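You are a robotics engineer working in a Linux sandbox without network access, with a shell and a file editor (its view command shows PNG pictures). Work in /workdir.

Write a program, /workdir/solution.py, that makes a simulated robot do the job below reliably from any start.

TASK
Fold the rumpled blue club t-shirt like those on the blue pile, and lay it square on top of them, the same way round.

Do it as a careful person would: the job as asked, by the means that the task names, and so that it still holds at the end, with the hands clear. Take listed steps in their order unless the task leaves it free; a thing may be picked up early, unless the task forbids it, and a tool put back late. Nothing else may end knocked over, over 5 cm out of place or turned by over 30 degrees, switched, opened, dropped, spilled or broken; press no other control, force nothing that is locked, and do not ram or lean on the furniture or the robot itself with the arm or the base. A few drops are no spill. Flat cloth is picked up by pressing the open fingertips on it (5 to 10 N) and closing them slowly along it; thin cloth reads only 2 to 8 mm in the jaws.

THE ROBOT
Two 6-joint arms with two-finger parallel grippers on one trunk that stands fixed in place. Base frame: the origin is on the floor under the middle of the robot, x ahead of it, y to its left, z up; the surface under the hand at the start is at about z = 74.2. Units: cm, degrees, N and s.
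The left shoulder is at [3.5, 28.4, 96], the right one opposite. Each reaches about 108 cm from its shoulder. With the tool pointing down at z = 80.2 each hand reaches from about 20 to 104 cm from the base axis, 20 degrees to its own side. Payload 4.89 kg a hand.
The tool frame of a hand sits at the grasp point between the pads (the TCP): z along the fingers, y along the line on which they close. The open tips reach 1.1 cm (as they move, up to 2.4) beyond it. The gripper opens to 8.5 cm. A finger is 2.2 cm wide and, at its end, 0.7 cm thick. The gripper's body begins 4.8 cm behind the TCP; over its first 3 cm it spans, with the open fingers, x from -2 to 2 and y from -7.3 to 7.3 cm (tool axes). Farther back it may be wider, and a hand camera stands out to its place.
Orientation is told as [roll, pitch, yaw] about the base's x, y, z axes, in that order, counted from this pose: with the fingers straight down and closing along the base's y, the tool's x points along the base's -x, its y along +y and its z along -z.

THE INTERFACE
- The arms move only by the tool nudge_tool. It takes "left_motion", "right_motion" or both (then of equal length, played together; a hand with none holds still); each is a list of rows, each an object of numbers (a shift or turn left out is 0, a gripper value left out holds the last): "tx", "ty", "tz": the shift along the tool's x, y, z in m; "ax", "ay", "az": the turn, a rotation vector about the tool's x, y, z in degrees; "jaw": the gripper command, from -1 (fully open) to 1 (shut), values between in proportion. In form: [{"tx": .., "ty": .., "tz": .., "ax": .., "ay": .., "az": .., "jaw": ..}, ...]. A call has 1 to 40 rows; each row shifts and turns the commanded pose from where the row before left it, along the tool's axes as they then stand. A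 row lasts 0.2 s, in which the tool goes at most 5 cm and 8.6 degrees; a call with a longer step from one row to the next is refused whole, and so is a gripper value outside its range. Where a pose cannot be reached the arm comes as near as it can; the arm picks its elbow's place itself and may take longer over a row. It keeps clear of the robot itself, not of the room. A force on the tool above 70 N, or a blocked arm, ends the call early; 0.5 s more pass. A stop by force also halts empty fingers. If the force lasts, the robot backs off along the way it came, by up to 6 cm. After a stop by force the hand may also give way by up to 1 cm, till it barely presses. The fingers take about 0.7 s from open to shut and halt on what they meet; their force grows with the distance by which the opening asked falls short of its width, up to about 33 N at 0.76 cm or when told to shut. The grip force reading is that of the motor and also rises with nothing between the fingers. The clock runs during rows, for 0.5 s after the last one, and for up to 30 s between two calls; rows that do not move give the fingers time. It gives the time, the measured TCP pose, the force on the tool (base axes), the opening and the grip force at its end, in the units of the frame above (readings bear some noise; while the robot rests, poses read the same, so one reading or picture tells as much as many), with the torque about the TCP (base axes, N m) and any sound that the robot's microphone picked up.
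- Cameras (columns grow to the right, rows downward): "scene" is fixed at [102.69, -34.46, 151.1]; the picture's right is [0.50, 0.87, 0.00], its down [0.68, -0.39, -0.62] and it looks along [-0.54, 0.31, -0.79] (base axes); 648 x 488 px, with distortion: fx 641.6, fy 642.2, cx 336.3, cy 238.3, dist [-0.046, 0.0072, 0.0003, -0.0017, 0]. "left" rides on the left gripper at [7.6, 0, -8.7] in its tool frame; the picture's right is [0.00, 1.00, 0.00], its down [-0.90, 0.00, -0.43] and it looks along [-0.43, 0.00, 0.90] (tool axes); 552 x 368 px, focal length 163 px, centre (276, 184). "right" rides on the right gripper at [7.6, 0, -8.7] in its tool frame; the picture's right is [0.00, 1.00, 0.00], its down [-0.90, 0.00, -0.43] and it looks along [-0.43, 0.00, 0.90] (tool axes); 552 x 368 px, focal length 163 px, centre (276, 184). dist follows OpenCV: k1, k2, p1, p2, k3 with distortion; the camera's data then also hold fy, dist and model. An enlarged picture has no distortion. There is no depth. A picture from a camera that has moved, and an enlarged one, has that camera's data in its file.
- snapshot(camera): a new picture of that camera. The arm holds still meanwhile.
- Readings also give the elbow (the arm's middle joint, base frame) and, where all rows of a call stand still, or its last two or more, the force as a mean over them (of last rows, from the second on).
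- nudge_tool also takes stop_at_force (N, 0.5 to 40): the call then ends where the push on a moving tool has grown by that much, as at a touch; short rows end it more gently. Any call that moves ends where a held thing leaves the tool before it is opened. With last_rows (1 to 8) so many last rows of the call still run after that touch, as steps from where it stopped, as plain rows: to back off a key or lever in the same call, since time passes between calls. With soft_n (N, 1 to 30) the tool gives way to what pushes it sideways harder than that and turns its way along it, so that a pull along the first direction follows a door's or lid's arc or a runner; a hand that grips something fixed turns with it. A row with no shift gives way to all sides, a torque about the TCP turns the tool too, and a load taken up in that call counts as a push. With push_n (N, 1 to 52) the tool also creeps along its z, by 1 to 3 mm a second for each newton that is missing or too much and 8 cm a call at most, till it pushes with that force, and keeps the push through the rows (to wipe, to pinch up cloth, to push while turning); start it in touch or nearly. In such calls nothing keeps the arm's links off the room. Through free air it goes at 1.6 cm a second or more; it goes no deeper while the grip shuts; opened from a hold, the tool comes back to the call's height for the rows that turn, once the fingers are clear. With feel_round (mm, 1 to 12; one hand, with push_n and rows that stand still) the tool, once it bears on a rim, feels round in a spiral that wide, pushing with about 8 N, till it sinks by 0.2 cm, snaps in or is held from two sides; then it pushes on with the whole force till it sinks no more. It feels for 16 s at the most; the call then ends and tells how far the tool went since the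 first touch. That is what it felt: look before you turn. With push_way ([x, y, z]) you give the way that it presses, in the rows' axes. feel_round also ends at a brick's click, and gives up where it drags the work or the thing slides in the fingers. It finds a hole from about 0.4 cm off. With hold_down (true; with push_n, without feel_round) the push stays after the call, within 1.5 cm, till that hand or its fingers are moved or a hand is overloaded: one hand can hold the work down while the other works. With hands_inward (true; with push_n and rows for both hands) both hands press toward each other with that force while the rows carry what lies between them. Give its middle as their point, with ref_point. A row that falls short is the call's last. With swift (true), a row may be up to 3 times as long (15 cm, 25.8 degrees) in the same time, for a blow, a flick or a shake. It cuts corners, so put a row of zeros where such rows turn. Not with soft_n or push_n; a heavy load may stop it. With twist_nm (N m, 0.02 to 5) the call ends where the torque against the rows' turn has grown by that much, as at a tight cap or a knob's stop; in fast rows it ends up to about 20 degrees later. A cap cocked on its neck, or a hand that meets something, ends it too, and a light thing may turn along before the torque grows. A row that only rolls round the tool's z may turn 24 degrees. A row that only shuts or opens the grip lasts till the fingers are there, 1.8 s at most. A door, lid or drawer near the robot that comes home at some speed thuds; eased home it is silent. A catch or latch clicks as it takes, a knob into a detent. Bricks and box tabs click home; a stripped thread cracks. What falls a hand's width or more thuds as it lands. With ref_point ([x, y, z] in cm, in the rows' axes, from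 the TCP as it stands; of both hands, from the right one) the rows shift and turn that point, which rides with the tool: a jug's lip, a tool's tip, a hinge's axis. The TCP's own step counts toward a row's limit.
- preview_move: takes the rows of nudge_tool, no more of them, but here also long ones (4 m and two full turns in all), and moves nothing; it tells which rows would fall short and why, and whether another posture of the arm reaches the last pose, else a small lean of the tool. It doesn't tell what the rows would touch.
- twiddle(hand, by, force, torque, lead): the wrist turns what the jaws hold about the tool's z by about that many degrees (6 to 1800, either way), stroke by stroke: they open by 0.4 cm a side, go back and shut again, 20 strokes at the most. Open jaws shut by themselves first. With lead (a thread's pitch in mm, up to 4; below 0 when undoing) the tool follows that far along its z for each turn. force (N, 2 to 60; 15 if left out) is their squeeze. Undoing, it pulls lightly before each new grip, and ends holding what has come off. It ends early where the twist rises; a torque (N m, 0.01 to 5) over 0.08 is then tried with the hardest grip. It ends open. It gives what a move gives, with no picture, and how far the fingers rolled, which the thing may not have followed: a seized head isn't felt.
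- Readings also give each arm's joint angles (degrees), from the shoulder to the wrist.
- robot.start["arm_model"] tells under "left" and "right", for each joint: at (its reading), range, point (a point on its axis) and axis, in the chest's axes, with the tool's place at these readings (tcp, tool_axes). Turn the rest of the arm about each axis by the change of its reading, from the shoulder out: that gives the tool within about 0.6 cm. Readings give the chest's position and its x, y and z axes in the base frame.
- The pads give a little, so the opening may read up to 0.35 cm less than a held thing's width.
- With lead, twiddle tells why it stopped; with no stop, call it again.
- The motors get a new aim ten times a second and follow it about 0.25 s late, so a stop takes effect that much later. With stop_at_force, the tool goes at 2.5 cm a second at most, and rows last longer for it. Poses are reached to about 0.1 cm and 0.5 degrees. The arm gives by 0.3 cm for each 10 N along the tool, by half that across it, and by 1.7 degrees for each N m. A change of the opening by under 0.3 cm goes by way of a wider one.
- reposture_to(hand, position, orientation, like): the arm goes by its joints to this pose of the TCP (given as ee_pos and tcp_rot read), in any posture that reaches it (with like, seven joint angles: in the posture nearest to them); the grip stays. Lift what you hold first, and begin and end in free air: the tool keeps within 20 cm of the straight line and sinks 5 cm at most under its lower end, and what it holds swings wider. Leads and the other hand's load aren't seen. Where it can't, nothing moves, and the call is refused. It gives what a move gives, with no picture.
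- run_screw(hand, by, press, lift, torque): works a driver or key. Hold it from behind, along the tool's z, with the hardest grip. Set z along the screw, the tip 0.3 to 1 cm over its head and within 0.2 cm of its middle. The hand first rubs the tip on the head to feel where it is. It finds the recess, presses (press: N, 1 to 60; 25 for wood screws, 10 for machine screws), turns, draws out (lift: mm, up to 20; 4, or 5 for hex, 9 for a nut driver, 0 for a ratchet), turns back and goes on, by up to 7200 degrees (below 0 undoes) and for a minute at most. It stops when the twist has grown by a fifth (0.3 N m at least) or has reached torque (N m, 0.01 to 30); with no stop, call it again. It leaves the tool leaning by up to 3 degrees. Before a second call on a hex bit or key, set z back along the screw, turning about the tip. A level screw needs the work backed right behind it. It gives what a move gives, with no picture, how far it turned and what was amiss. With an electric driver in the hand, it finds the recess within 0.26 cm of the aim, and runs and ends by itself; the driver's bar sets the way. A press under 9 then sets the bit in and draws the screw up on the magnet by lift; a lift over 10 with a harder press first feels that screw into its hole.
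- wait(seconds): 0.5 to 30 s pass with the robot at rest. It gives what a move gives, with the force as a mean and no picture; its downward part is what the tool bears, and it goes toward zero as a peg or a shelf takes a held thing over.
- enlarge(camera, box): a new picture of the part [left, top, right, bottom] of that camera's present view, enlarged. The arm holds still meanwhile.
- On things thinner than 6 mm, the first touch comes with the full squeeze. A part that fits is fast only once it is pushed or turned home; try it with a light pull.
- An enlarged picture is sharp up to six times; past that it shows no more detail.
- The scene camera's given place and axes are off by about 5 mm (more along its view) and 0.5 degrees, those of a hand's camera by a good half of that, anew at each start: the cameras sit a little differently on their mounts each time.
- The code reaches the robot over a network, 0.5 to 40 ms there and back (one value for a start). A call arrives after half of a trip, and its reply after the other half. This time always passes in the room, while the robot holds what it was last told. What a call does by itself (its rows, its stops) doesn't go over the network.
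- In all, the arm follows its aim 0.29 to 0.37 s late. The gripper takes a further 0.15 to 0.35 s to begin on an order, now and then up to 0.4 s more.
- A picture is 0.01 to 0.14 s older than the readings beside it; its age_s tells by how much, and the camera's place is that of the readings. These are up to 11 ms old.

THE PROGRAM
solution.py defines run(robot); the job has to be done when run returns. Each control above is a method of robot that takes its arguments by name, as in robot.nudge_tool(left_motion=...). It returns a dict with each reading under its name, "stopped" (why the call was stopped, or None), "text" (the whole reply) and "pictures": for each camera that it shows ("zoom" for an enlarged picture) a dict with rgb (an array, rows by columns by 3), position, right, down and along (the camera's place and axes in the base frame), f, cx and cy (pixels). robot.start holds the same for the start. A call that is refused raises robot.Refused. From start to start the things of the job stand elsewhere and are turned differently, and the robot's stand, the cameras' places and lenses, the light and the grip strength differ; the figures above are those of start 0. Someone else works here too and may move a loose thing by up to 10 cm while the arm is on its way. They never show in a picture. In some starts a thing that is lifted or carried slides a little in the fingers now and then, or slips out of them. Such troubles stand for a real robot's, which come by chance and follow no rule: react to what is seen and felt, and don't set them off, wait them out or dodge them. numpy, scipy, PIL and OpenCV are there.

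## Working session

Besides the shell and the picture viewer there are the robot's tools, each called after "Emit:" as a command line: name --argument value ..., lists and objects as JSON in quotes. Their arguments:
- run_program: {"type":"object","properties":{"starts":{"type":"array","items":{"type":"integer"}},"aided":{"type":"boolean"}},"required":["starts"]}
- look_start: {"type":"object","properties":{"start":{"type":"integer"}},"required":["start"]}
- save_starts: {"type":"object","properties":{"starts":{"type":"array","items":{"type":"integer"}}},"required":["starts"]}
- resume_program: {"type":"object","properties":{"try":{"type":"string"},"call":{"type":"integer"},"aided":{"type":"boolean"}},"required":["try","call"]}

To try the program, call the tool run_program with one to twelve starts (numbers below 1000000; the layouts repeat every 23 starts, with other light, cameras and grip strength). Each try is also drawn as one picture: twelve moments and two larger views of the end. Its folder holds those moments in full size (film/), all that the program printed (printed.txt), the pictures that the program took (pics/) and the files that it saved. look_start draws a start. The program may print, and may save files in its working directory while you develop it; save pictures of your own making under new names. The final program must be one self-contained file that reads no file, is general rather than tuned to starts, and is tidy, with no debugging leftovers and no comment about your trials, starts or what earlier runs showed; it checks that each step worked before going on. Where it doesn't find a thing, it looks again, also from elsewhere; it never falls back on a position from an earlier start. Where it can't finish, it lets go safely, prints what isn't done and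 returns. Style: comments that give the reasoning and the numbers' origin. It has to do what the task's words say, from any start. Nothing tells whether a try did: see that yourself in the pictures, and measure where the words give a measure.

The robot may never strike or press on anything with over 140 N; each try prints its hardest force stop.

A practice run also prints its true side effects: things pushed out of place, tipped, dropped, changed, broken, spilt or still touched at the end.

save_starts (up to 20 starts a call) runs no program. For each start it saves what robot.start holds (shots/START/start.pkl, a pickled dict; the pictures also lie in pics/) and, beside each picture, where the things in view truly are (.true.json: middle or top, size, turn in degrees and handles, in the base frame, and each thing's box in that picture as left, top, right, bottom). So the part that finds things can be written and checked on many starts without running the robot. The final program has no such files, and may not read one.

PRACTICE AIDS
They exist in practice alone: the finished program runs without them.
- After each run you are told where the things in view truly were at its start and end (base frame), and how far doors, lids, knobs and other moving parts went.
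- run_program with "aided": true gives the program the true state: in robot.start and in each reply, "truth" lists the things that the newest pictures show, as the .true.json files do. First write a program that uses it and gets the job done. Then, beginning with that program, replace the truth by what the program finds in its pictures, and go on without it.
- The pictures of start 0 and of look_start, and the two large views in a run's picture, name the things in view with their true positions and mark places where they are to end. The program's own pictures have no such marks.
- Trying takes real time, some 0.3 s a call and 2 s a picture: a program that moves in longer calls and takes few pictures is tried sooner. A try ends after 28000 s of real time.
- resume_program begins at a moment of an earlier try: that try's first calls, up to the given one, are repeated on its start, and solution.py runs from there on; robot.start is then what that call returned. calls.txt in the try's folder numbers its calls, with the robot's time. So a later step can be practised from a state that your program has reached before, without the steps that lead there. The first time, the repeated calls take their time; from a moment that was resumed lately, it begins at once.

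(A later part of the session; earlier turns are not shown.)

```bash
cd /workdir && cat src/d_shirt.py src/e_bench.py src/dev_hooks.py
```

```text
# ---------------------------------------------------------------- the shirt
# The pattern was measured in pictures of the shirt lying flat. Its origin is the shirt's middle,
# with x towards the collar and y across.

NECK, HEM, FLANK = 22.0, -22.0, 15.5
HALF = np.array([(20.5, 0), (20.9, 3), (NECK, 5.3), (18.2, 12.3), (12.5, 23), (3.8, 19.2),
                 (4.6, FLANK), (HEM, FLANK)])
PRINT = vec(6.0, 0)         # middle of the train and its lettering
PRINT_AREA = 98.0
CREASE = 9.3                # the shirts on the pile are folded this far from the middle line
PACK = vec(22.7, 18.6)      # their length and width
PACK_MIDDLE = vec(NECK - PACK[0] / 2, 0)


def both_sides(half):
    return np.vstack([half, half[::-1] * [1, -1]])


class Shape(Chart):
    """A polygon with its distance field and evenly spaced points along its edge."""

    def __init__(self, polygon):
        super().__init__(polygon.min(0) - 15, polygon.max(0) + 15, 4)
        self.mask = self.fill(polygon)
        self.field = self.outside(self.mask)
        self.edge = self.outline(self.mask)[::5]

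    def distance(self, points):
        return self.read(self.field, points)


PATTERN = Shape(both_sides(HALF))
PACKED = Shape(both_sides(np.vstack([HALF[:3], (19.8, CREASE), (NECK - PACK[0], CREASE)])))


def with_print(view, blue):
    """The cloth with its print filled in, and the print alone. The print's widest part is
    5 cm across; pale bays that open to the outside are table, not print."""
    light = view.pale | view.yellow
    pad = 4 * view.scale
    closed = morph(np.pad(blue, pad), cv2.MORPH_CLOSE, 2.8 * view.scale)[pad:-pad, pad:-pad]
    closed = ndimage.binary_fill_holes(closed)
    table = light & ~morph(closed, cv2.MORPH_DILATE, view.scale)
    table = ndimage.binary_dilation(table, np.ones((3, 3)), 3 * view.scale, light)
    marks = light & closed & ~table
    return ndimage.binary_fill_holes(morph(blue | marks, cv2.MORPH_CLOSE, 1)), marks


class Cloth:
    """One patch of blue cloth in a view; it may go on where the view is `hidden`."""

    def __init__(self, view, mask, marks, hidden):
        self.view, self.mask, self.marks = view, mask, marks & mask
        self.points = view.points()[mask]
        self.area = mask.sum() / view.scale ** 2
        self.print_area = self.marks.sum() / view.scale ** 2
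        self.edge = view.outline(mask)[::int(0.8 * view.scale)]
        self.field = view.outside(mask)
        self.lenient_field = view.outside(mask | hidden)
        self.true_edge = self.edge[view.read(self.lenient_field, self.edge) > -0.4]

    def distance(self, points):
        return self.view.read(self.field, points)

    def missing(self, points):
        """How far these points are from any place where the cloth may be."""
        return np.maximum(self.view.read(self.lenient_field, points), 0)

    def print_middle(self):
        return self.view.points()[self.marks].mean(0)

    def prints(self):
        """The middle of each print, for two shirts that touch make one patch."""
        view = self.view
        groups = view.patches(morph(self.marks, cv2.MORPH_DILATE, 2 * view.scale), PRINT_AREA)
        return [view.points()[group & self.marks].mean(0) for group in groups]

    def near(self, point, radius):
        return self.points[length(self.points - point) < radius]

    def tips(self):
        """Corners that stick out, as (corner, place to pinch it, sharpness). The sharpness is
        0 on a straight edge and 0.5 at a right angle; taken close up, it tells a true corner
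        of the shirt from a rounded lobe of the heap."""
        found = []
        for corner in hull(self.edge):
            share = [len(self.near(corner, r)) / (np.pi * (r * self.view.scale) ** 2) for r in (2, 2.8, 5)]
            found.append((corner, self.near(corner, 3.2).mean(0), 1 - 2 * np.mean(share)))
        tips = []
        for tip in sorted(found, key=lambda tip: -tip[2]):
            if all(length(tip[0] - other[0]) > 5 for other in tips):
                tips.append(tip)
        return tips

    def seams(self):
        """How strongly each place looks like the edge of an upper layer: a thin dark line."""
        plain = morph(self.mask & self.view.blue, cv2.MORPH_ERODE, 0.7 * self.view.scale)
        shade = self.view.shade
        dip = cv2.morphologyEx(shade, cv2.MORPH_BLACKHAT, disc(0.9 * self.view.scale))
        return np.where(plain, dip - np.median(dip[plain]), 0)


def cloths(view, hidden=None):
    """The patches of blue cloth in the view that could be a shirt, largest first."""
    hidden = np.zeros(view.shape, bool) if hidden is None else hidden
    mask, marks = with_print(view, view.blue & ~hidden)
    mask = morph(mask, cv2.MORPH_OPEN, 0.4 * view.scale)
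    return [Cloth(view, patch, marks, hidden) for patch in view.patches(mask, 120)]


class Pose2:
    """Where the pattern lies on the table."""

    def __init__(self, angle, middle):
        self.angle, self.middle = angle, np.asarray(middle, float)

    def place(self, points):
        return self.middle + turned(np.asarray(points, float), self.angle)

    def pattern(self, points):
        return turned(points - self.middle, -self.angle)


def settle(residuals, guess, scale=1.0):
    """Least squares that takes little notice of crumpled corners."""
    return optimize.least_squares(residuals, guess, loss="cauchy", f_scale=scale, max_nfev=25,
                                  xtol=1e-3, ftol=1e-3)


def misfit(residuals):
    return float(np.sqrt(np.mean(np.minimum(np.abs(residuals), 4) ** 2)))


def fit_pack(cloth, anchor):
    """The pose of a folded shirt with its print here, and how far its outline is off, in cm."""
    edge = cloth.true_edge[length(cloth.true_edge - anchor) < 21]

    def residuals(p):
        pose = Pose2(p[0], p[1:])
        return np.r_[PACKED.distance(pose.pattern(edge)), cloth.missing(pose.place(PACKED.edge))]

    guesses = [vec(a, *(anchor - turned(PRINT, a))) for a in range(0, 360, 10)]
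    best = settle(residuals, min(guesses, key=lambda p: misfit(residuals(p))))
    # Other cloth may lie against one side, so the worst third does not count.
    return Pose2(best.x[0], best.x[1:]), np.percentile(np.abs(best.fun), 67)


class Fold(Pose2):
    """The pattern with one straight fold. Its middle lies by the pose; whatever is more than
    `offset` out in the direction `way` is folded over or under as a flap."""

    def __init__(self, p):
        super().__init__(p[0], p[1:3])
        self.way, self.offset = heading(p[3]), p[4]
        self.misfit, self.face_up, self.flap_on_top = np.inf, None, None

    def beyond(self, points):
        return points @ self.way - self.offset

    def mirrored(self, points):
        return points - 2 * self.beyond(points)[..., None] * self.way

    def folded(self, points):
        points = np.asarray(points, float)
        return np.where(self.beyond(points)[..., None] > 0, self.mirrored(points), points)

    def where(self, points):
        return self.place(self.folded(points))

    def distance(self, points):
        points = self.pattern(points)
        layers = np.minimum(PATTERN.distance(points), PATTERN.distance(self.mirrored(points)))
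        return np.maximum(layers, self.beyond(points))

    def clearance(self, points):
        """How far these points of the pattern lie from the other layer; below 0 they overlap."""
        return PATTERN.distance(self.mirrored(np.atleast_2d(points)))

    def overlap(self, point):
        """0 where this point of the pattern lies alone, 1 on the other layer, 2 beneath it. At
        the fold's end both layers are the same spot."""
        if abs(self.beyond(point)) < 4 or self.clearance(point)[0] > 1:
            return 0
        return 1 if (self.beyond(point) > 0) == self.flap_on_top else 2


class FoldLibrary:
    """Coarse silhouettes of all single folds, each with its fold along the raster's first row."""

    def __init__(self):
        self.cells = grid(np.arange(0.5, 48), np.arange(-29.5, 30))     # depth, along
        self.lines = [(a, c) for a in range(0, 360, 5)
                      for c in np.arange(0.5, (both_sides(HALF) @ heading(a)).max() + 1, 1.5)]
        self.masks = np.zeros((len(self.lines), len(self.cells)), np.uint8)
        for mask, (angle, offset) in zip(self.masks, self.lines):
            for sign in (-1, 1):
                points = turned(self.cells * [sign, 1] + [offset, 0], angle)
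                cells = np.clip(np.rint(PATTERN.cells(points)).astype(int), 0,
                                np.array(PATTERN.shape) - 1)
                mask |= PATTERN.mask[cells[:, 0], cells[:, 1]]

    def guesses(self, cloth, count):
        """The best matches, trying each long straight side of the patch as the fold."""
        outline = cv2.approxPolyDP(np.float32(hull(cloth.edge)), 1.2, True)[:, 0].astype(float)
        sides = sorted(zip(outline, np.roll(outline, -1, 0)), key=lambda s: -length(s[1] - s[0]))
        centre, masks, found = cloth.points.mean(0), np.float32(self.masks), []
        for start, end in sides[:5]:
            out = unit(across(end - start))
            out *= np.sign(out @ (start - centre))
            foot = centre + out * np.percentile((cloth.points - centre) @ out, 99.5)
            feet = foot + np.arange(-10, 11)[:, None] * across(out)
            spread = turned(self.cells * [-1, 1], bearing(out))
            seen = np.float32(cloth.distance(feet[:, None] + spread) < 0)
            shared = masks @ seen.T
            match = shared / (masks.sum(1)[:, None] + cloth.area - shared)
            for k in np.argsort(-match.max(1))[:40]:
                angle, offset = self.lines[k]
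                middle = feet[np.argmax(match[k])] - offset * out
                found.append((match[k].max(), vec(bearing(out) - angle, *middle, angle, offset)))
        chosen = []
        for _, p in sorted(found, key=lambda f: -f[0]):
            if all(abs(wrap(p[0] - q[0])) > 12 or length(p[1:3] - q[1:3]) > 4
                   or abs(wrap(p[3] - q[3])) > 20 for q in chosen):
                chosen.append(p)
        return chosen[:count]


def fit_fold(cloth, library):
    """The singly folded patterns that match the patch, best first."""
    def residuals(p):
        fold = Fold(p)
        return np.r_[fold.distance(cloth.true_edge), cloth.missing(fold.where(PATTERN.edge))]

    folds = []
    for guess in library.guesses(cloth, 8):
        result = settle(residuals, guess)
        fold = Fold(result.x)
        fold.misfit = misfit(result.fun)
        judge_layers(fold, cloth)
        folds.append(fold)
    return sorted(folds, key=lambda fold: fold.misfit + fold.doubt)


def judge_layers(fold, cloth):
    """Decide from the print and from the layers' edges which layer is on top and which shows
    its front; `doubt` tells how badly even the best reading agrees with the print."""
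    view = cloth.view
    ink = PRINT + grid(np.arange(-5, 5.5), np.arange(-5.5, 6))
    near_print = morph(cloth.marks, cv2.MORPH_DILATE, 1.2 * view.scale)
    seen = view.read(near_print, fold.where(ink)) > 0.5
    stray = 0.0
    if cloth.print_area:
        marks = view.points()[cloth.marks][::5]
        stray = cloth.print_area * np.mean(length(marks[:, None] - fold.where(ink)).min(1) > 2.5)
    seams = ndimage.maximum_filter(cloth.seams(), 2 * view.scale)
    inner = PATTERN.edge[(fold.clearance(PATTERN.edge) < -2)
                         & (cloth.distance(fold.where(PATTERN.edge)) < -1.5)]
    lines = []
    for flap in (False, True):
        points = inner[(fold.beyond(inner) > 0) == flap]
        lines.append(np.sum(np.clip(view.read(seams, fold.where(points)), 0, 0.3) - 0.15)
                     if len(points) else 0.0)
    on_flap, bare = fold.beyond(ink) > 0, fold.clearance(ink) > 0
    readings = []
    for face_up, flap_on_top in itertools.product((False, True), repeat=2):
        shown = (on_flap != face_up) & ((on_flap == flap_on_top) | bare)
        wrong = np.sum(shown != seen) + stray
        readings.append((wrong - 3 * lines[flap_on_top], wrong, face_up, flap_on_top))
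    _, wrong, fold.face_up, fold.flap_on_top = min(readings)
    fold.doubt = max(wrong - 20, 0) / 80


class Spread:
    """The shirt spread out, with either side open or tucked under. Its body may be pushed up and
    turned against its chest, since a pleat tends to form between the armpits. `creases` gives,
    for each tucked side (1 or -1), the crease's distance from the middle line at collar and hem."""

    HINGE = vec(4, 0)

    def __init__(self, p, sides, face_up=True):
        self.p, self.bend, self.pleat, self.face_up = p, p[3], p[4], face_up
        self.chest = Pose2(p[0], p[1:3])
        self.body = Pose2(p[0] + p[3], self.chest.place(self.HINGE + p[4:6])
                          - turned(self.HINGE, p[0] + p[3]))
        self.creases = {side: p[6 + 2 * k:8 + 2 * k] for k, side in enumerate(sides)}
        self.angle = p[0] + p[3] / 2

    def place(self, points):
        points = np.asarray(points, float)
        return np.where(points[..., :1] > self.HINGE[0] - 0.5,
                        self.chest.place(points), self.body.place(points))

    where = place

    def overlap(self, point):
        return 2 * (abs(point[1]) > self.crease(np.sign(point[1]), point[0]))

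    def crease(self, side, x):
        at_collar, at_hem = self.creases.get(side, (40, 40))
        return at_hem + (at_collar - at_hem) * (x - HEM) / (NECK - HEM)

    def distance(self, points):
        parts = []
        for pose, sign in ((self.chest, 1), (self.body, -1)):
            within = pose.pattern(points)
            x, y = within.T
            parts.append(np.max([PATTERN.distance(within), sign * (self.HINGE[0] - x) - 1,
                                 y - self.crease(1, x), -y - self.crease(-1, x)], 0))
        return np.minimum(*parts)

    def outline(self):
        x, y = PATTERN.edge.T
        return self.place(np.c_[x, np.clip(y, -self.crease(-1, x), self.crease(1, x))])

    def errors(self, cloth):
        return np.r_[self.distance(cloth.true_edge), cloth.missing(self.outline())]

    def misfit(self, cloth, around=None):
        """How far the outlines differ, in cm: all over, or within 9 cm of a point."""
        errors = self.errors(cloth)
        if around is not None:
            errors = errors[length(np.vstack([cloth.true_edge, self.outline()]) - around) < 9]
        return misfit(errors) if len(errors) else np.inf


def fit_spread(cloth, sides, guess=None):
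    """The spread shirt with these sides tucked that matches the patch best, or None. Without
    a print to be seen it is taken to lie open on its face."""
    face_up = guess is not None or cloth.print_area > 0.3 * PRINT_AREA
    if not face_up and (sides or cloth.area < 950):
        return None
    mark = PRINT if face_up else PATTERN.points()[PATTERN.mask].mean(0)
    anchor = guess.place(PRINT) if guess else cloth.print_middle() if face_up else cloth.points.mean(0)

    def residuals(p):
        spread = Spread(p, sides)
        along, aside = (spread.chest.pattern(anchor) - PRINT) * face_up
        # Repeats weigh a residual without making it an outlier.
        return np.r_[spread.errors(cloth), [along] * 3, [aside] * 10,
                     [spread.bend / (15, 6, 1)[len(sides)], spread.pleat / 6, min(spread.pleat, 0), p[5] / 2] * 4]

    guesses = [guess.p] if guess else [
        vec(a, *(anchor - turned(mark + [pleat / 2 * (not face_up), 0], a)), 0, pleat, 0, *[CREASE] * 2 * len(sides))
        for a in range(0, 360, 8) for pleat in (0, 5)]
    guesses.sort(key=lambda p: misfit(residuals(p)))
    best = min((settle(residuals, p) for p in guesses[:3 if face_up else 6]), key=lambda r: r.cost)
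    return Spread(best.x, sides, face_up)
# ---------------------------------------------------------------- the work place

RIM = 2.5                   # the table ends this far in front of the mat


def rectangle(points):
    """Middle, bearing of the short side, and short and long side of the least box round points."""
    middle, (a, b), angle = cv2.minAreaRect(np.float32(points))
    return vec(*middle), angle + (0 if a < b else 90), vec(min(a, b), max(a, b))


def find_mat(rig):
    """Lay the working frame on the mat: origin at its near left corner, x away from the robot.
    Returns the mat's far right corner and a view of the table round it."""
    views = [View(rig.camera(picture), vec(10, -110), vec(140, 110), TABLE, 2,
                  None if name == "scene" else CLEAR_ROWS)
             for name, picture in rig.robot.start["pictures"].items()]
    view, green = views[0], np.any([v.green for v in views], 0)
    elsewhere = [vec(70, 0), vec(60, -45), vec(60, 45)]
    for looks in range(7):
        patches = view.patches(morph(green, cv2.MORPH_CLOSE, 2), 80)
        if patches:
            middle, angle, size = rectangle(view.points()[patches[0]])
            middle = (rig.turn.T @ vec(*middle, 0) + rig.origin)[:2]
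            angle = angle + bearing(rig.turn[0])
            angle += 180 * (heading(angle) @ middle < 0)
            rig.set_frame(middle + turned(size * [-0.5, 0.5], angle), angle)
            rim = morph(patches[0], cv2.MORPH_DILATE, view.scale)
            rim_seen = view.seen[rim].all() and not (rim[[0, -1]].any() or rim[:, [0, -1]].any())
            if looks and rim_seen and size[0] > 35:
                return size * [1, -1]
            middle = size * [0.5, -0.5]
        elif elsewhere:
            rig.set_frame(vec(0, 0), 0)
            middle = elsewhere.pop(0)
        else:
            break
        view = look(rig, middle - [31, 50], middle + [31, 50], scale=4)
        green = view.green
    raise Stuck("the mat is not to be seen")


def bounds(points, margin):
    return points.min(0) - margin, points.max(0) + margin


class Bench:
    """The mat, the pile, and the free room on the table."""

    def __init__(self, rig):
        self.rig = rig
        self.far = find_mat(rig)
        self.mat = corners(vec(0, self.far[1]), vec(self.far[0], 0))
        self.around = vec(-5, self.far[1] - 25), vec(self.far[0] + 20, 32)
        self.pile = self.find_pile(None)
        self.expected = self.around
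        heap = self.find_shirt()
        if heap is None:
            raise Stuck("the rumpled shirt is not to be seen")
        self.chart = Chart(self.around[0] - 30, self.around[1] + 30, 1)
        # Free are the mat, a narrow rim round it, and the spot where the shirt lay.
        self.room = np.minimum(self.chart.outside(self.chart.fill(self.mat)) - 1.5,
                               self.chart.outside(self.chart.fill(hull(heap.edge))) - 2)
        for arm in rig.arms.values():
            arm.ground = self.ground
        self.heap = heap

    def pile_outline(self, margin):
        return self.pile.place(corners(vec(NECK - PACK[0], -PACK[1] / 2) - margin,
                                       vec(NECK, PACK[1] / 2) + margin))

    def off_pile(self, points):
        inside = self.pile.pattern(points) - PACK_MIDDLE
        return np.max(np.abs(inside) - PACK / 2, -1)

    def ground(self, points):
        return np.where(self.off_pile(points) < 1.5, PILE_TOP, TABLE)

    def trespass(self, points):
        """How far these points lie outside the free room, or within a centimetre of the pile."""
        return np.maximum(np.maximum(self.chart.read(self.room, points), 1 - self.off_pile(points)), 0)

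    def find_pile(self, place, loose=None):
        """The pose of the pile's top shirt, measured from right above it. `loose` is the
        outline of the shirt to be folded, which may touch the pile."""
        for _ in range(5):
            close = place is not None
            region = (place - 19, place + 19) if close else self.around
            # A folded shirt's outline is that of its rounded sides, halfway up.
            view = look(self.rig, *region, PILE_TOP - 1.8, 6 if close else 4)
            hidden = None
            if loose is not None:
                shrink = (view.eye[2] - view.z) / (view.eye[2] - TABLE)
                hidden = morph(view.fill(view.eye[:2] + (loose - view.eye[:2]) * shrink),
                               cv2.MORPH_DILATE, 1.2 * view.scale)
            fits = [fit_pack(cloth, anchor) for cloth in cloths(view, hidden) for anchor in cloth.prints()]
            pose, off = min(fits, key=lambda fit: fit[1], default=(None, np.inf))
            middle = pose.place(PACK_MIDDLE) if off < 2.5 else None
            dev("pile", middle, pose and wrap(pose.angle), off)  # DEV
            if close and off < 1.0 and length(middle - place) < 4:
                return pose
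            place = middle
        raise Stuck("the blue pile is not to be seen")

    def find_shirt(self):
        """The loose shirt, seen whole and from close by; None if none lies beside the pile."""
        low, high = self.expected
        cloth = None
        for _ in range(4):
            view = look(self.rig, low, high, TABLE + 0.5)
            off_table = view.points()[..., 0] < 0.3 - RIM
            found = cloths(view, view.hidden_by(self.pile_outline(1.0), PILE_TOP) | off_table)
            if not found:
                if low is self.around[0]:
                    return None
                low, high = self.around
                continue
            cloth = found[0]
            framed = morph(np.pad(view.seen, 1), cv2.MORPH_ERODE, 2)[1:-1, 1:-1]
            whole = not (cloth.mask & ~framed).any()
            low, high = bounds(cloth.edge, 6 if whole else 12)
            self.expected = low, high
            if whole and view.shape[1] < 100 * view.scale:
                break
        return cloth

    def look_at_pile(self):
        """The cloth on the pile, seen at the height of a third shirt, or None."""
        view = look(self.rig, *bounds(self.pile_outline(0), 9), PILE_TOP + 1.5, 6)
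        middle = self.pile.place(PACK_MIDDLE)
        return min(cloths(view), key=lambda cloth: cloth.distance(middle)[0], default=None)

    def lies_square(self, cloth):
        """Whether this cloth on the pile shows one print where the pile's was, turned the same
        way, with little hanging over and little of the pile left bare."""
        if cloth is None or not 0.6 < cloth.print_area / PRINT_AREA < 1.3:
            return False
        pose, off = fit_pack(cloth, cloth.print_middle())
        turn = abs(wrap(pose.angle - self.pile.angle))
        shift = length(pose.place(PACK_MIDDLE) - self.pile.place(PACK_MIDDLE))
        misplaced = length(cloth.print_middle() - self.pile.place(PRINT))
        overhang = np.mean(self.off_pile(cloth.points) > 2) * cloth.area
        dev("SQUARE turn", turn, "shift", shift, "print", misplaced, "off", off, "overhang", overhang, "area", cloth.area)  # DEV
        return turn < 8 and shift < 2.2 and misplaced < 3 and overhang < 15
import os, re, time, pickle  # DEV
_t0 = time.time(); _n = [0]; START = int((re.search(r"start(\d+)", os.getcwd()) or [0, -1])[1])  # DEV
def dev(*a):  # DEV
    with open("log.txt", "a") as f: f.write(" ".join(str(np.round(x, 1).tolist() if isinstance(x, (np.ndarray, float)) else x) for x in a) + "\n")  # DEV
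def dev_move(rig, hands, n, options):  # DEV
    r = rig.reading  # DEV
    dev(f"   [{r['time_s']:6.1f} real {time.time() - _t0:5.0f}] n={n}", options or "", (r["stopped"] or "")[:90], re.findall(r"[^.\n]*(?:short|block|reach|sound|heard)[^\n]*", r["text"])[:2] or "", *[x for h in hands for x in ("|", h[0], rig.measured(h), "err", length(rig.measured(h)[:3] - rig.aim[h][:3]), "F", rig.force(h), f"w{rig.width(h)} g{r[h + '_grasp_force']}")])  # DEV
def dev_view(view, camera):  # DEV
    _n[0] += 1  # DEV
    pickle.dump(dict(camera=camera, low=view.low, high=view.low + np.array(view.shape) / view.scale, z=view.z, scale=view.scale), open(f"v{_n[0]:02d}.pkl", "wb"))  # DEV
    cv2.imwrite(f"v{_n[0]:02d}.png", view.rgb[::-1, ::-1, ::-1]); dev("view", _n[0], "eye", view.eye)  # DEV
class DevResume:  # DEV
    def __init__(s, robot):  # DEV
        s.r = robot; s.start = robot.start  # DEV
        if robot.start["time_s"] > 1:  # DEV
            o = pickle.load(open(f"/workdir/shots/{START % 23}/start.pkl", "rb")); s.start = {**o, **{k: v for k, v in robot.start.items() if k not in ("pictures", "arm_model")}}  # DEV
    def __getattr__(s, k): return getattr(s.r, k)  # DEV
```

```bash
cd /workdir && ls; ls dev; cat dev/ed.py dev/steps.sh dev/all.py dev/seq.py dev/fake.py dev/build.py
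```

```text
dev
pics
runs
shots
solution.py
src
start0
__pycache__
all.py
build.py
col.py
ed.py
exp.py
fake.py
grid.py
last.py
lib.py
m.png
m1.png
m2.png
mont.py
off.py
reach.py
seq.py
sheet.py
sheet0.png
sheet1.png
sheet2.png
sheet3.png
sheet4.png
src_009
src_012
steps.sh
t.py
t_plan.py
t_show.py
t_spread.py
vis.py
x.json
x_block.py
x_gap.py
x_stack.py
x_survey.py
xs.sh
def sub(f, old, new, n=1):
    p='/workdir/src/'+f; s=open(p).read(); assert s.count(old)>=1, (f, old); assert n==0 or s.count(old)==n, (f, s.count(old), old); open(p,'w').write(s.replace(old,new))
def between(f, a, b, new):
    p='/workdir/src/'+f; s=open(p).read(); i=s.index(a); j=s.index(b,i+1) if b else len(s); open(p,'w').write(s[:i]+new+s[j:])
#!/bin/bash
for d in $(ls -d runs/$1_start* | sort -V); do echo -n "${d#*start}: "; grep -E "^(STEP|MISHAP)" $d/log.txt | awk '{if($1=="STEP")printf "%s ",$2; else printf "[%s] ",substr($0,8,45)}'; cat $d/printed.txt | head -2 | cut -c1-80 | tr '\n' ' '; echo; done
# all.py RUN W COLS starts : every state picture of these starts
import sys, glob, numpy as np, cv2
run, W, C = sys.argv[1], int(sys.argv[2]), int(sys.argv[3]); rows=[]
for s in sys.argv[4:]:
    s,_,rng=s.partition(':'); lo,hi=(map(int,rng.split('-')) if rng else (0,999))
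    d=f'runs/{run}_start{s}'; fs=sorted(glob.glob(d+'/s[0-9]*.png')); vs=sorted(glob.glob(d+'/v[0-9]*.png'))
    if vs and (not fs or vs[-1][-6:]>fs[-1][-6:]): fs.append(vs[-1])
    st={}; nx={}; n=0
    for l in open(d+'/log.txt'):
        w=l.split()
        if l.startswith('STATE'): n=int(w[1]); st[n]=' '.join(w[4:]).replace('[ ','[').replace('  ',' ')
        if l.startswith('STEP'): nx[n]=nx.get(n,'')+' '+w[1]
        if 'push_n' in l: nx[n]=nx.get(n,'')+' '+','.join(x[2:] for x in w if x.startswith('w0'))
        if l.startswith('MISHAP'): nx[n]=nx.get(n,'')+'!'
    r=[]
    for f in fs:
        n=int(f[-6:-4])
        if not lo<=n<=hi: continue
        im=cv2.imread(f); k=min(W/im.shape[1], W*0.85/im.shape[0]); im=cv2.resize(im,None,fx=k,fy=k,interpolation=cv2.INTER_AREA)
        im=np.pad(im,((0,int(W*.85)+2-im.shape[0]),(0,W+2-im.shape[1]),(0,0)))
        t=st.get(n,''); K=W//6
        for y,lab in ((12,f'{s}/{n}'+nx.get(n,'')),(im.shape[0]-16,t[:K]),(im.shape[0]-5,t[K:])):
            cv2.putText(im,lab,(2,y),0,0.35,(0,0,0),3);cv2.putText(im,lab,(2,y),0,0.35,(255,255,255),1)
        r.append(im)
    rows+=r
while len(rows)%C: rows.append(rows[0]*0)
cv2.imwrite('dev/m.png',np.vstack([np.hstack(rows[i:i+C]) for i in range(0,len(rows),C)]))
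# seq.py RUN W name COLS starts : for each step of that name, the raw view before (with the pinches) and after
import sys, glob, re, pickle, numpy as np, cv2
run, W, name = sys.argv[1], int(sys.argv[2]), sys.argv[3]
def tile(d,n,lab,grips=()):
    im=cv2.imread(f'{d}/v{n:02d}.png'); v=pickle.load(open(f'{d}/v{n:02d}.pkl','rb'))
    for g in grips:
        for s in (1,-1):
            a=np.radians(g[3]); p=np.array(g[:2])+s*2.5*np.array([-np.sin(a),np.cos(a)]); t=1.1*np.array([np.cos(a),np.sin(a)])
            f=lambda p: tuple(np.int32((v['high']-p)*v['scale'])[::-1].tolist())
            cv2.line(im,f(p-t),f(p+t),(0,0,255),2)
    k=min(W/im.shape[1], W*0.85/im.shape[0]); im=cv2.resize(im,None,fx=k,fy=k,interpolation=cv2.INTER_AREA if k<1 else cv2.INTER_CUBIC)
    im=np.uint8(255*(im/255.)**0.75)
    im=np.pad(im,((0,int(W*.85)+2-im.shape[0]),(0,W+2-im.shape[1]),(0,0)))
    for y,t in ((12,lab[0]),(im.shape[0]-5,lab[1][-W//6:])):
        cv2.putText(im,t,(2,y),0,0.35,(0,0,0),3);cv2.putText(im,t,(2,y),0,0.35,(255,255,255),1)
    return im
tiles=[]
for s in sys.argv[5:]:
    d=f'runs/{run}_start{s}'; st={}; n=0; pend=None
    for l in open(d+'/log.txt'):
        w=l.split()
        if l.startswith('STATE'):
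            n=int(w[1]); t=' '.join(w[4:]).replace('[ ','[').replace('  ',' '); st.setdefault(n,t)
            if pend and n!=pend[0]:
                tiles+=[tile(d,pend[0],(f'{s}/{pend[0]} before '+pend[2],st[pend[0]]),pend[1]), tile(d,n,(f'{s}/{n} after '+pend[3],t))]; pend=None
        if l.startswith('STEP') and w[1]==name: pend=[n,[eval(x) for x in re.findall(r'\[.*?\]',l)],'','']
        if pend and 'push_n' in l: pend[2]=','.join(x[2:] for x in w if x.startswith('w0'))
        if pend and l.startswith('span'): pend[3]=l.strip()
C=int(sys.argv[4])
while len(tiles)%C: tiles.append(tiles[0]*0)
cv2.imwrite('dev/m.png',np.vstack([np.hstack(tiles[i:i+C]) for i in range(0,len(tiles),C)]))
# offline stand-in: kinematics + ideal cloth.  python3 dev/fake.py starts...
import sys, os, pickle, shutil, importlib.util, traceback, time, json, numpy as np, cv2
os.chdir('/workdir'); sys.path.insert(0,'/workdir/dev')
from scipy.spatial.transform import Rotation as Rot
import lib, col
HALF=np.array([(20.5,0),(20.9,3),(22,5.3),(18.2,12.3),(12.5,23),(3.8,19.2),(4.6,15.5),(-22,15.5)]); POLY=np.vstack([HALF,HALF[::-1]*[1,-1]])
g=np.stack(np.meshgrid(np.arange(-22,22,.2),np.arange(-23,23,.2)),-1).reshape(-1,2)
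P=g[np.array([cv2.pointPolygonTest(np.float32(POLY),tuple(p),False)>0 for p in g])]
INK=((abs(P[:,1])<5.6)&(P[:,0]>.2)&(P[:,0]<8.2))|((abs(P[:,1])<4)&(P[:,0]>11.3)&(P[:,0]<12.5))
ac=lambda v:np.array([-v[1],v[0]]); un=lambda v:v/np.linalg.norm(v)
class Fake:
    class Refused(Exception): pass
    def __init__(s,n):
        s.start=pickle.load(open(f'/workdir/shots/{n%23}/start.pkl','rb')); os.chdir('/workdir'); s.O,s.R,h=col.frame(n%23); s.rng=np.random.default_rng(n)
        s.p={h:np.array(s.start[h+'_ee_pos']) for h in ('left','right')}; s.Q={h:lib.rot(s.start[h+'_tcp_rot']) for h in s.p}
        s.w={h:8.5 for h in s.p}; s.held={}; s.t=0; s.notes=[]; s.trace=[]
        c=np.array(h['centre'][:2]); a=[(22,5.3),(22,-5.3),(12.5,23),(12.5,-23)][n//23%4]
        s.cone(np.array(a),c+s.R@[10,8],un(s.R@[10,8.]),.5); s.mingap=99
    def cone(s,a,end,way,k=1):
        d=P-a; r=np.linalg.norm(d,axis=1); an=np.arctan2(d[:,1],d[:,0])-np.arctan2(*-a[::-1])
        s.W=end-k*.95*(r-1.5)[:,None]*way+((1.5+r*.19)*np.sin(5*an))[:,None]*ac(way); s.L=r/60; s.F=np.zeros(len(P),bool)
    def tip(s,h): return s.p[h]+2.4*s.Q[h][:,2]
    def reading(s,stopped=None):
        r=dict(time_s=s.t,stopped=stopped,text='')
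        for h in s.p: r.update({h+'_ee_pos':s.p[h].round(2),h+'_tcp_rot':Rot.from_matrix(s.Q[h]@lib.R0).as_euler('xyz',degrees=True),h+'_wrist_force':np.array([0,0,6. if s.tip(h)[2]<74.5 else 0]),h+'_grip_width':s.w[h] if s.w[h]>0 else .4*(h in s.held),h+'_grasp_force':0})
        return r
    def note(s,t):
        if t not in s.notes: s.notes.append(t)
    def nudge_tool(s,left_motion=None,right_motion=None,stop_at_force=None,**k):
        M={h:m for h,m in (('left',left_motion),('right',right_motion)) if m}; assert len({len(m) for m in M.values()})==1 and all(len(m)<=40 for m in M.values())
        for i in range(len(list(M.values())[0])):
            s.t+=.2; opened=[]
            for h,m in M.items():
                r=m[i]; t=np.array([r[k] for k in ('tx','ty','tz')])*100; a=np.array([r[k] for k in ('ax','ay','az')])
                assert np.linalg.norm(t)<=5 and np.linalg.norm(a)<=8.6,(t,a)
                p=s.p[h]+s.Q[h]@t; Q=s.Q[h]@Rot.from_rotvec(a,degrees=True).as_matrix(); q=lib.ik(h,p,Q)
                if q is None or q[6]>81.5 or q[6]<16 or abs(q[5])>175 or not 12<q[4]<168 or not -95<q[1]<112 or not -66<(q[3]+66)%360-66<273: s.note(f'IK {h} t{s.t:.0f} {None if q is None else q.round()}')
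                s.p[h],s.Q[h]=p,Q
                if 'jaw' in r:
                    w=(1-r['jaw'])*4.25
                    if w<.01 and s.w[h]>=.01:
                        d=np.linalg.norm(s.W-s.tip(h)[:2],axis=1); n=np.flatnonzero(d<1.2)
                        if len(n): n=n[s.L[n]>s.L[n].max()-.2]; j=n[np.argmin(d[n])]; s.held[h]=(P[j],s.F[j],s.tip(h)); s.trace=[]
                    if w>1 and h in s.held: opened.append(h)
                    s.w[h]=w if w>=.01 else 0
            if s.held: s.trace.append(np.mean([s.tip(h) for h in s.held],0))
            if opened: s.drop()
            import solution as S
            rig=S._rig; rig_r=rig.reading; rig.reading=s.reading(); ps=[rig.measured(h) for h in s.p]; g=rig.gap(*ps)[0]; s.mingap=min(s.mingap,g); rig.reading=rig_r
            if g<1.0: open('log.txt','a').write(f'GAP {g:.1f} t{s.t:.1f} {ps[0].round()} {ps[1].round()}\n')
            if stop_at_force and len(s.held)==2:
                D=np.linalg.norm(s.held['left'][0]-s.held['right'][0]); v=s.tip('left')-s.tip('right'); e=np.linalg.norm(v)-D-.5
                if e>0: s.p['left']-=un(v)*e/2; s.p['right']+=un(v)*e/2; s.t+=.5; return s.reading('force')
        s.t+=.5; return s.reading()
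    def drop(s):
        T=np.array(s.trace); way=un(T[-1,:2]-T[max(0,len(T)-5),:2]+1e-6); H=s.held; s.held={}
        if len(H)==1:
            (a,f,p0),=H.values()
            if T[-1,2]>78.5:
                d=(P[:,0]-a[0]); s.W=T[-1,:2]-(abs(d)-1)[:,None]*way-np.clip(P[:,1],-9.3,9.3)[:,None]*ac(way); s.L=(d>0)*1.; s.F=d>0; s.note(f'STACK {a.round(1)} {f}'); return
            return s.cone(a,T[-1,:2],way)
        (a,f,pa),(b,_,pb)=H['left'],H['right']; l,r=s.tip('left')[:2],s.tip('right')[:2]; e=un(l-r); n=ac(e)*np.sign(ac(e)@way)
        if np.linalg.norm(l-r)<20:
            if T[:,2].max()<74.2+12: s.W=s.W+(l+r-pa[:2]-pb[:2])/2; s.note('DRAW'); return
            d=P[:,0]-(a[0]+b[0])/2; y=np.where(abs(P[:,1])>9.3,np.sign(P[:,1])*18.6-P[:,1],P[:,1]); s.W=(l+r)/2-(abs(d)-1)[:,None]*n+y[:,None]*e; s.F=(d>0)&(abs(P[:,1])<9.3); s.L=s.F*1.; s.note(f'STACK {a.round(1)} {b.round(1)} {f}'); return
        if T[:,2].max()<74.2+22:
            e0=un((pa-pb)[:2]); n0=ac(e0)*np.sign(ac(e0)@way); d=s.W-(pa+pb)[:2]/2; t=d@n0; s.L=np.where(t>0,-s.L-1,s.L+1); s.F=s.F^(t>0)
            s.W=(l+r)/2+(d@e0)[:,None]*e-(abs(t)-1.6)[:,None]*n; return
        e0=un(a-b); d=P-(a+b)/2; t=d@ac(e0); s.W=(l+r)/2+(d@e0)[:,None]*e-abs(t)[:,None]*n
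        s.F=(t>0)==(ac(e)@-n>0); s.L=(s.F==f)*1.
    def snapshot(s,camera): return {}
    def enlarge(s,camera,box):
        assert 0<=box[0]<box[2]<=552 and 0<=box[1]<box[3]<=368,box
        c=lib.hand_cam(s.p[camera],s.Q[camera]); k=min(552/(box[2]-box[0]),368/(box[3]-box[1])); c.update(f=c['f']*k,cx=276-((box[0]+box[2])/2-276)*k,cy=184-((box[1]+box[3])/2-184)*k)
        X,Y=np.meshgrid((np.arange(552)+.5-c['cx'])/c['f'],(np.arange(368)+.5-c['cy'])/c['f']); ray=c['along']+X[...,None]*c['right']+Y[...,None]*c['down']
        hit=lambda z:((c['position']+ray*((z-c['position'][2])/np.minimum(ray[...,2:],-1e-3)))[...,:2]-s.O)@s.R
        u,v=np.moveaxis(hit(74.2),-1,0); im=np.full((368,552,3),90,np.uint8); im[(u>-2.5)&(v<24.6)]=200; im[(u>0)&(u<42.6)&(v<0)&(v>-55.7)]=(70,120,108)
        def paint(W,L,F,ink,z):
            tex=np.zeros((600,700,3),np.uint8); o=np.argsort(L); ij=np.clip(np.int32((W[o]+[20,80])*5),0,[598,698]); lay=np.full((600,700),-9.,np.float32)
            for lv in np.unique(np.round(L)):
                m=np.round(L[o])==lv; a=np.zeros((600,700),np.uint8); a[ij[m,0],ij[m,1]]=1; a=cv2.morphologyEx(a,cv2.MORPH_CLOSE,np.ones((5,5))); tex[cv2.dilate(a,np.ones((3,3)))>0]=(25,35,60); tex[a>0]=(50,72,120)
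                m&=(F&ink)[o]; a=a*0; a[ij[m,0],ij[m,1]]=1; tex[cv2.morphologyEx(a,cv2.MORPH_CLOSE,np.ones((3,3)))>0]=210
            q=np.float32((hit(z)+[20,80])*5-.5); t=cv2.remap(tex,q[...,1],q[...,0],cv2.INTER_NEAREST); im[t.any(-1)]=t[t.any(-1)]
        top=any(n.startswith('STACK') for n in s.notes)
        if not top: paint((s.W-s.O)@s.R,s.L,s.F,INK,74.6)
        m=(abs(P[:,1])<9.4)&(P[:,0]>-.9); paint(P[m]+[2.45,10.1],np.zeros(m.sum()),np.ones(m.sum(),bool),INK[m],77.8)
        if top: paint((s.W-s.O)@s.R,s.L,s.F,INK,79.5)
        c['rgb']=im; return dict(pictures=dict(zoom=c))
if __name__=='__main__':
  for n in map(int,sys.argv[1:]):
    f=Fake(n); d=f'/workdir/runs/fake_start{n}'; shutil.rmtree(d,ignore_errors=True); os.makedirs(d); os.chdir(d)
    sp=importlib.util.spec_from_file_location('solution','/workdir/solution.py'); S=importlib.util.module_from_spec(sp); sys.modules['solution']=S; sp.loader.exec_module(S)
    init=S.Rig.__init__
    def hook(self,r): init(self,r); S._rig=self
    S.Rig.__init__=hook; t=time.time()
    try: S.run(f)
    except Exception: traceback.print_exc()
    steps=[(l.split()[1] if l[0]=='S' else l.strip()[:40]) for l in open('log.txt') if l.startswith(('STEP','MISHAP'))]
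    print(n,f'{f.t:.0f}s cpu{time.time()-t:.0f} gap{f.mingap:.0f}',' '.join(steps),f.notes[:4],flush=True)
# build.py [main.py] [clean] : joins src/*.py into solution.py
import sys, glob, re
main = sys.argv[1] if len(sys.argv) > 1 else 'src/z_job.py'
clean = 'clean' in sys.argv
parts = [f for f in sorted(glob.glob('/workdir/src/[a-y]_*.py'))]
if not clean: parts.insert(1, '/workdir/src/dev_hooks.py')
text = '\n\n'.join(open(f).read().rstrip('\n') + '\n' for f in parts + ['/workdir/' + main])
if clean: text = re.sub(r'\n{4,}', '\n\n\n', ''.join(l for l in text.splitlines(True) if not l.rstrip().endswith('# DEV')))
open('/workdir/solution.py', 'w').write(text)
print(len(text.splitlines()), 'lines')
```

```bash
cd /workdir && bash dev/steps.sh 016; python3 dev/all.py 016 200 9 46 50 55 60
```

```text
46: corner flank flank flank crease flank corner ends flank crease corner ends The shirt is not folded and stacked: the shirt would not lie as it should 
47: corner ends flank shoulders crease tuck stack 
48: corner flank crease crease crease corner ends flank crease tuck draw stack 
49: corner ends flank flank flank crease crease tuck stack 
50: corner flank crease corner ends shoulders crease crease crease tuck corner ends The shirt is not folded and stacked: the shirt would not lie as it should 
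51: corner ends flank crease tuck corner ends flank crease crease tuck stack 
55: corner ends flank flank flank shoulders crease crease crease flank shoulders corner The shirt is not folded and stacked: the shirt would not lie as it should 
58: corner ends flank crease tuck stack 
59: corner ends flank [nothing in the left hand] flank shoulders crease tuck corner ends [stopped in row 4 (right hand): the held thing] ends [stopped in row 4 (right hand): the held thing] corner ends The shirt is not folded and stacked: the shirt would not lie as it should 
60: corner ends flank shoulders crease crease tuck corner ends flank crease tuck The shirt is not folded and stacked: the shirt would not lie as it should 
99: corner ends flank [fell short] [again on the way: fell short] [again on the way: fell short] [again on the way: fell short] [again on the way: fell short] [again on the way: fell short] [again on the way: fell short] The shirt is not folded and stacked: the arms are blocked The hands could not be cleared: the arms are blocked 
102: corner ends flank crease tuck stack 
```

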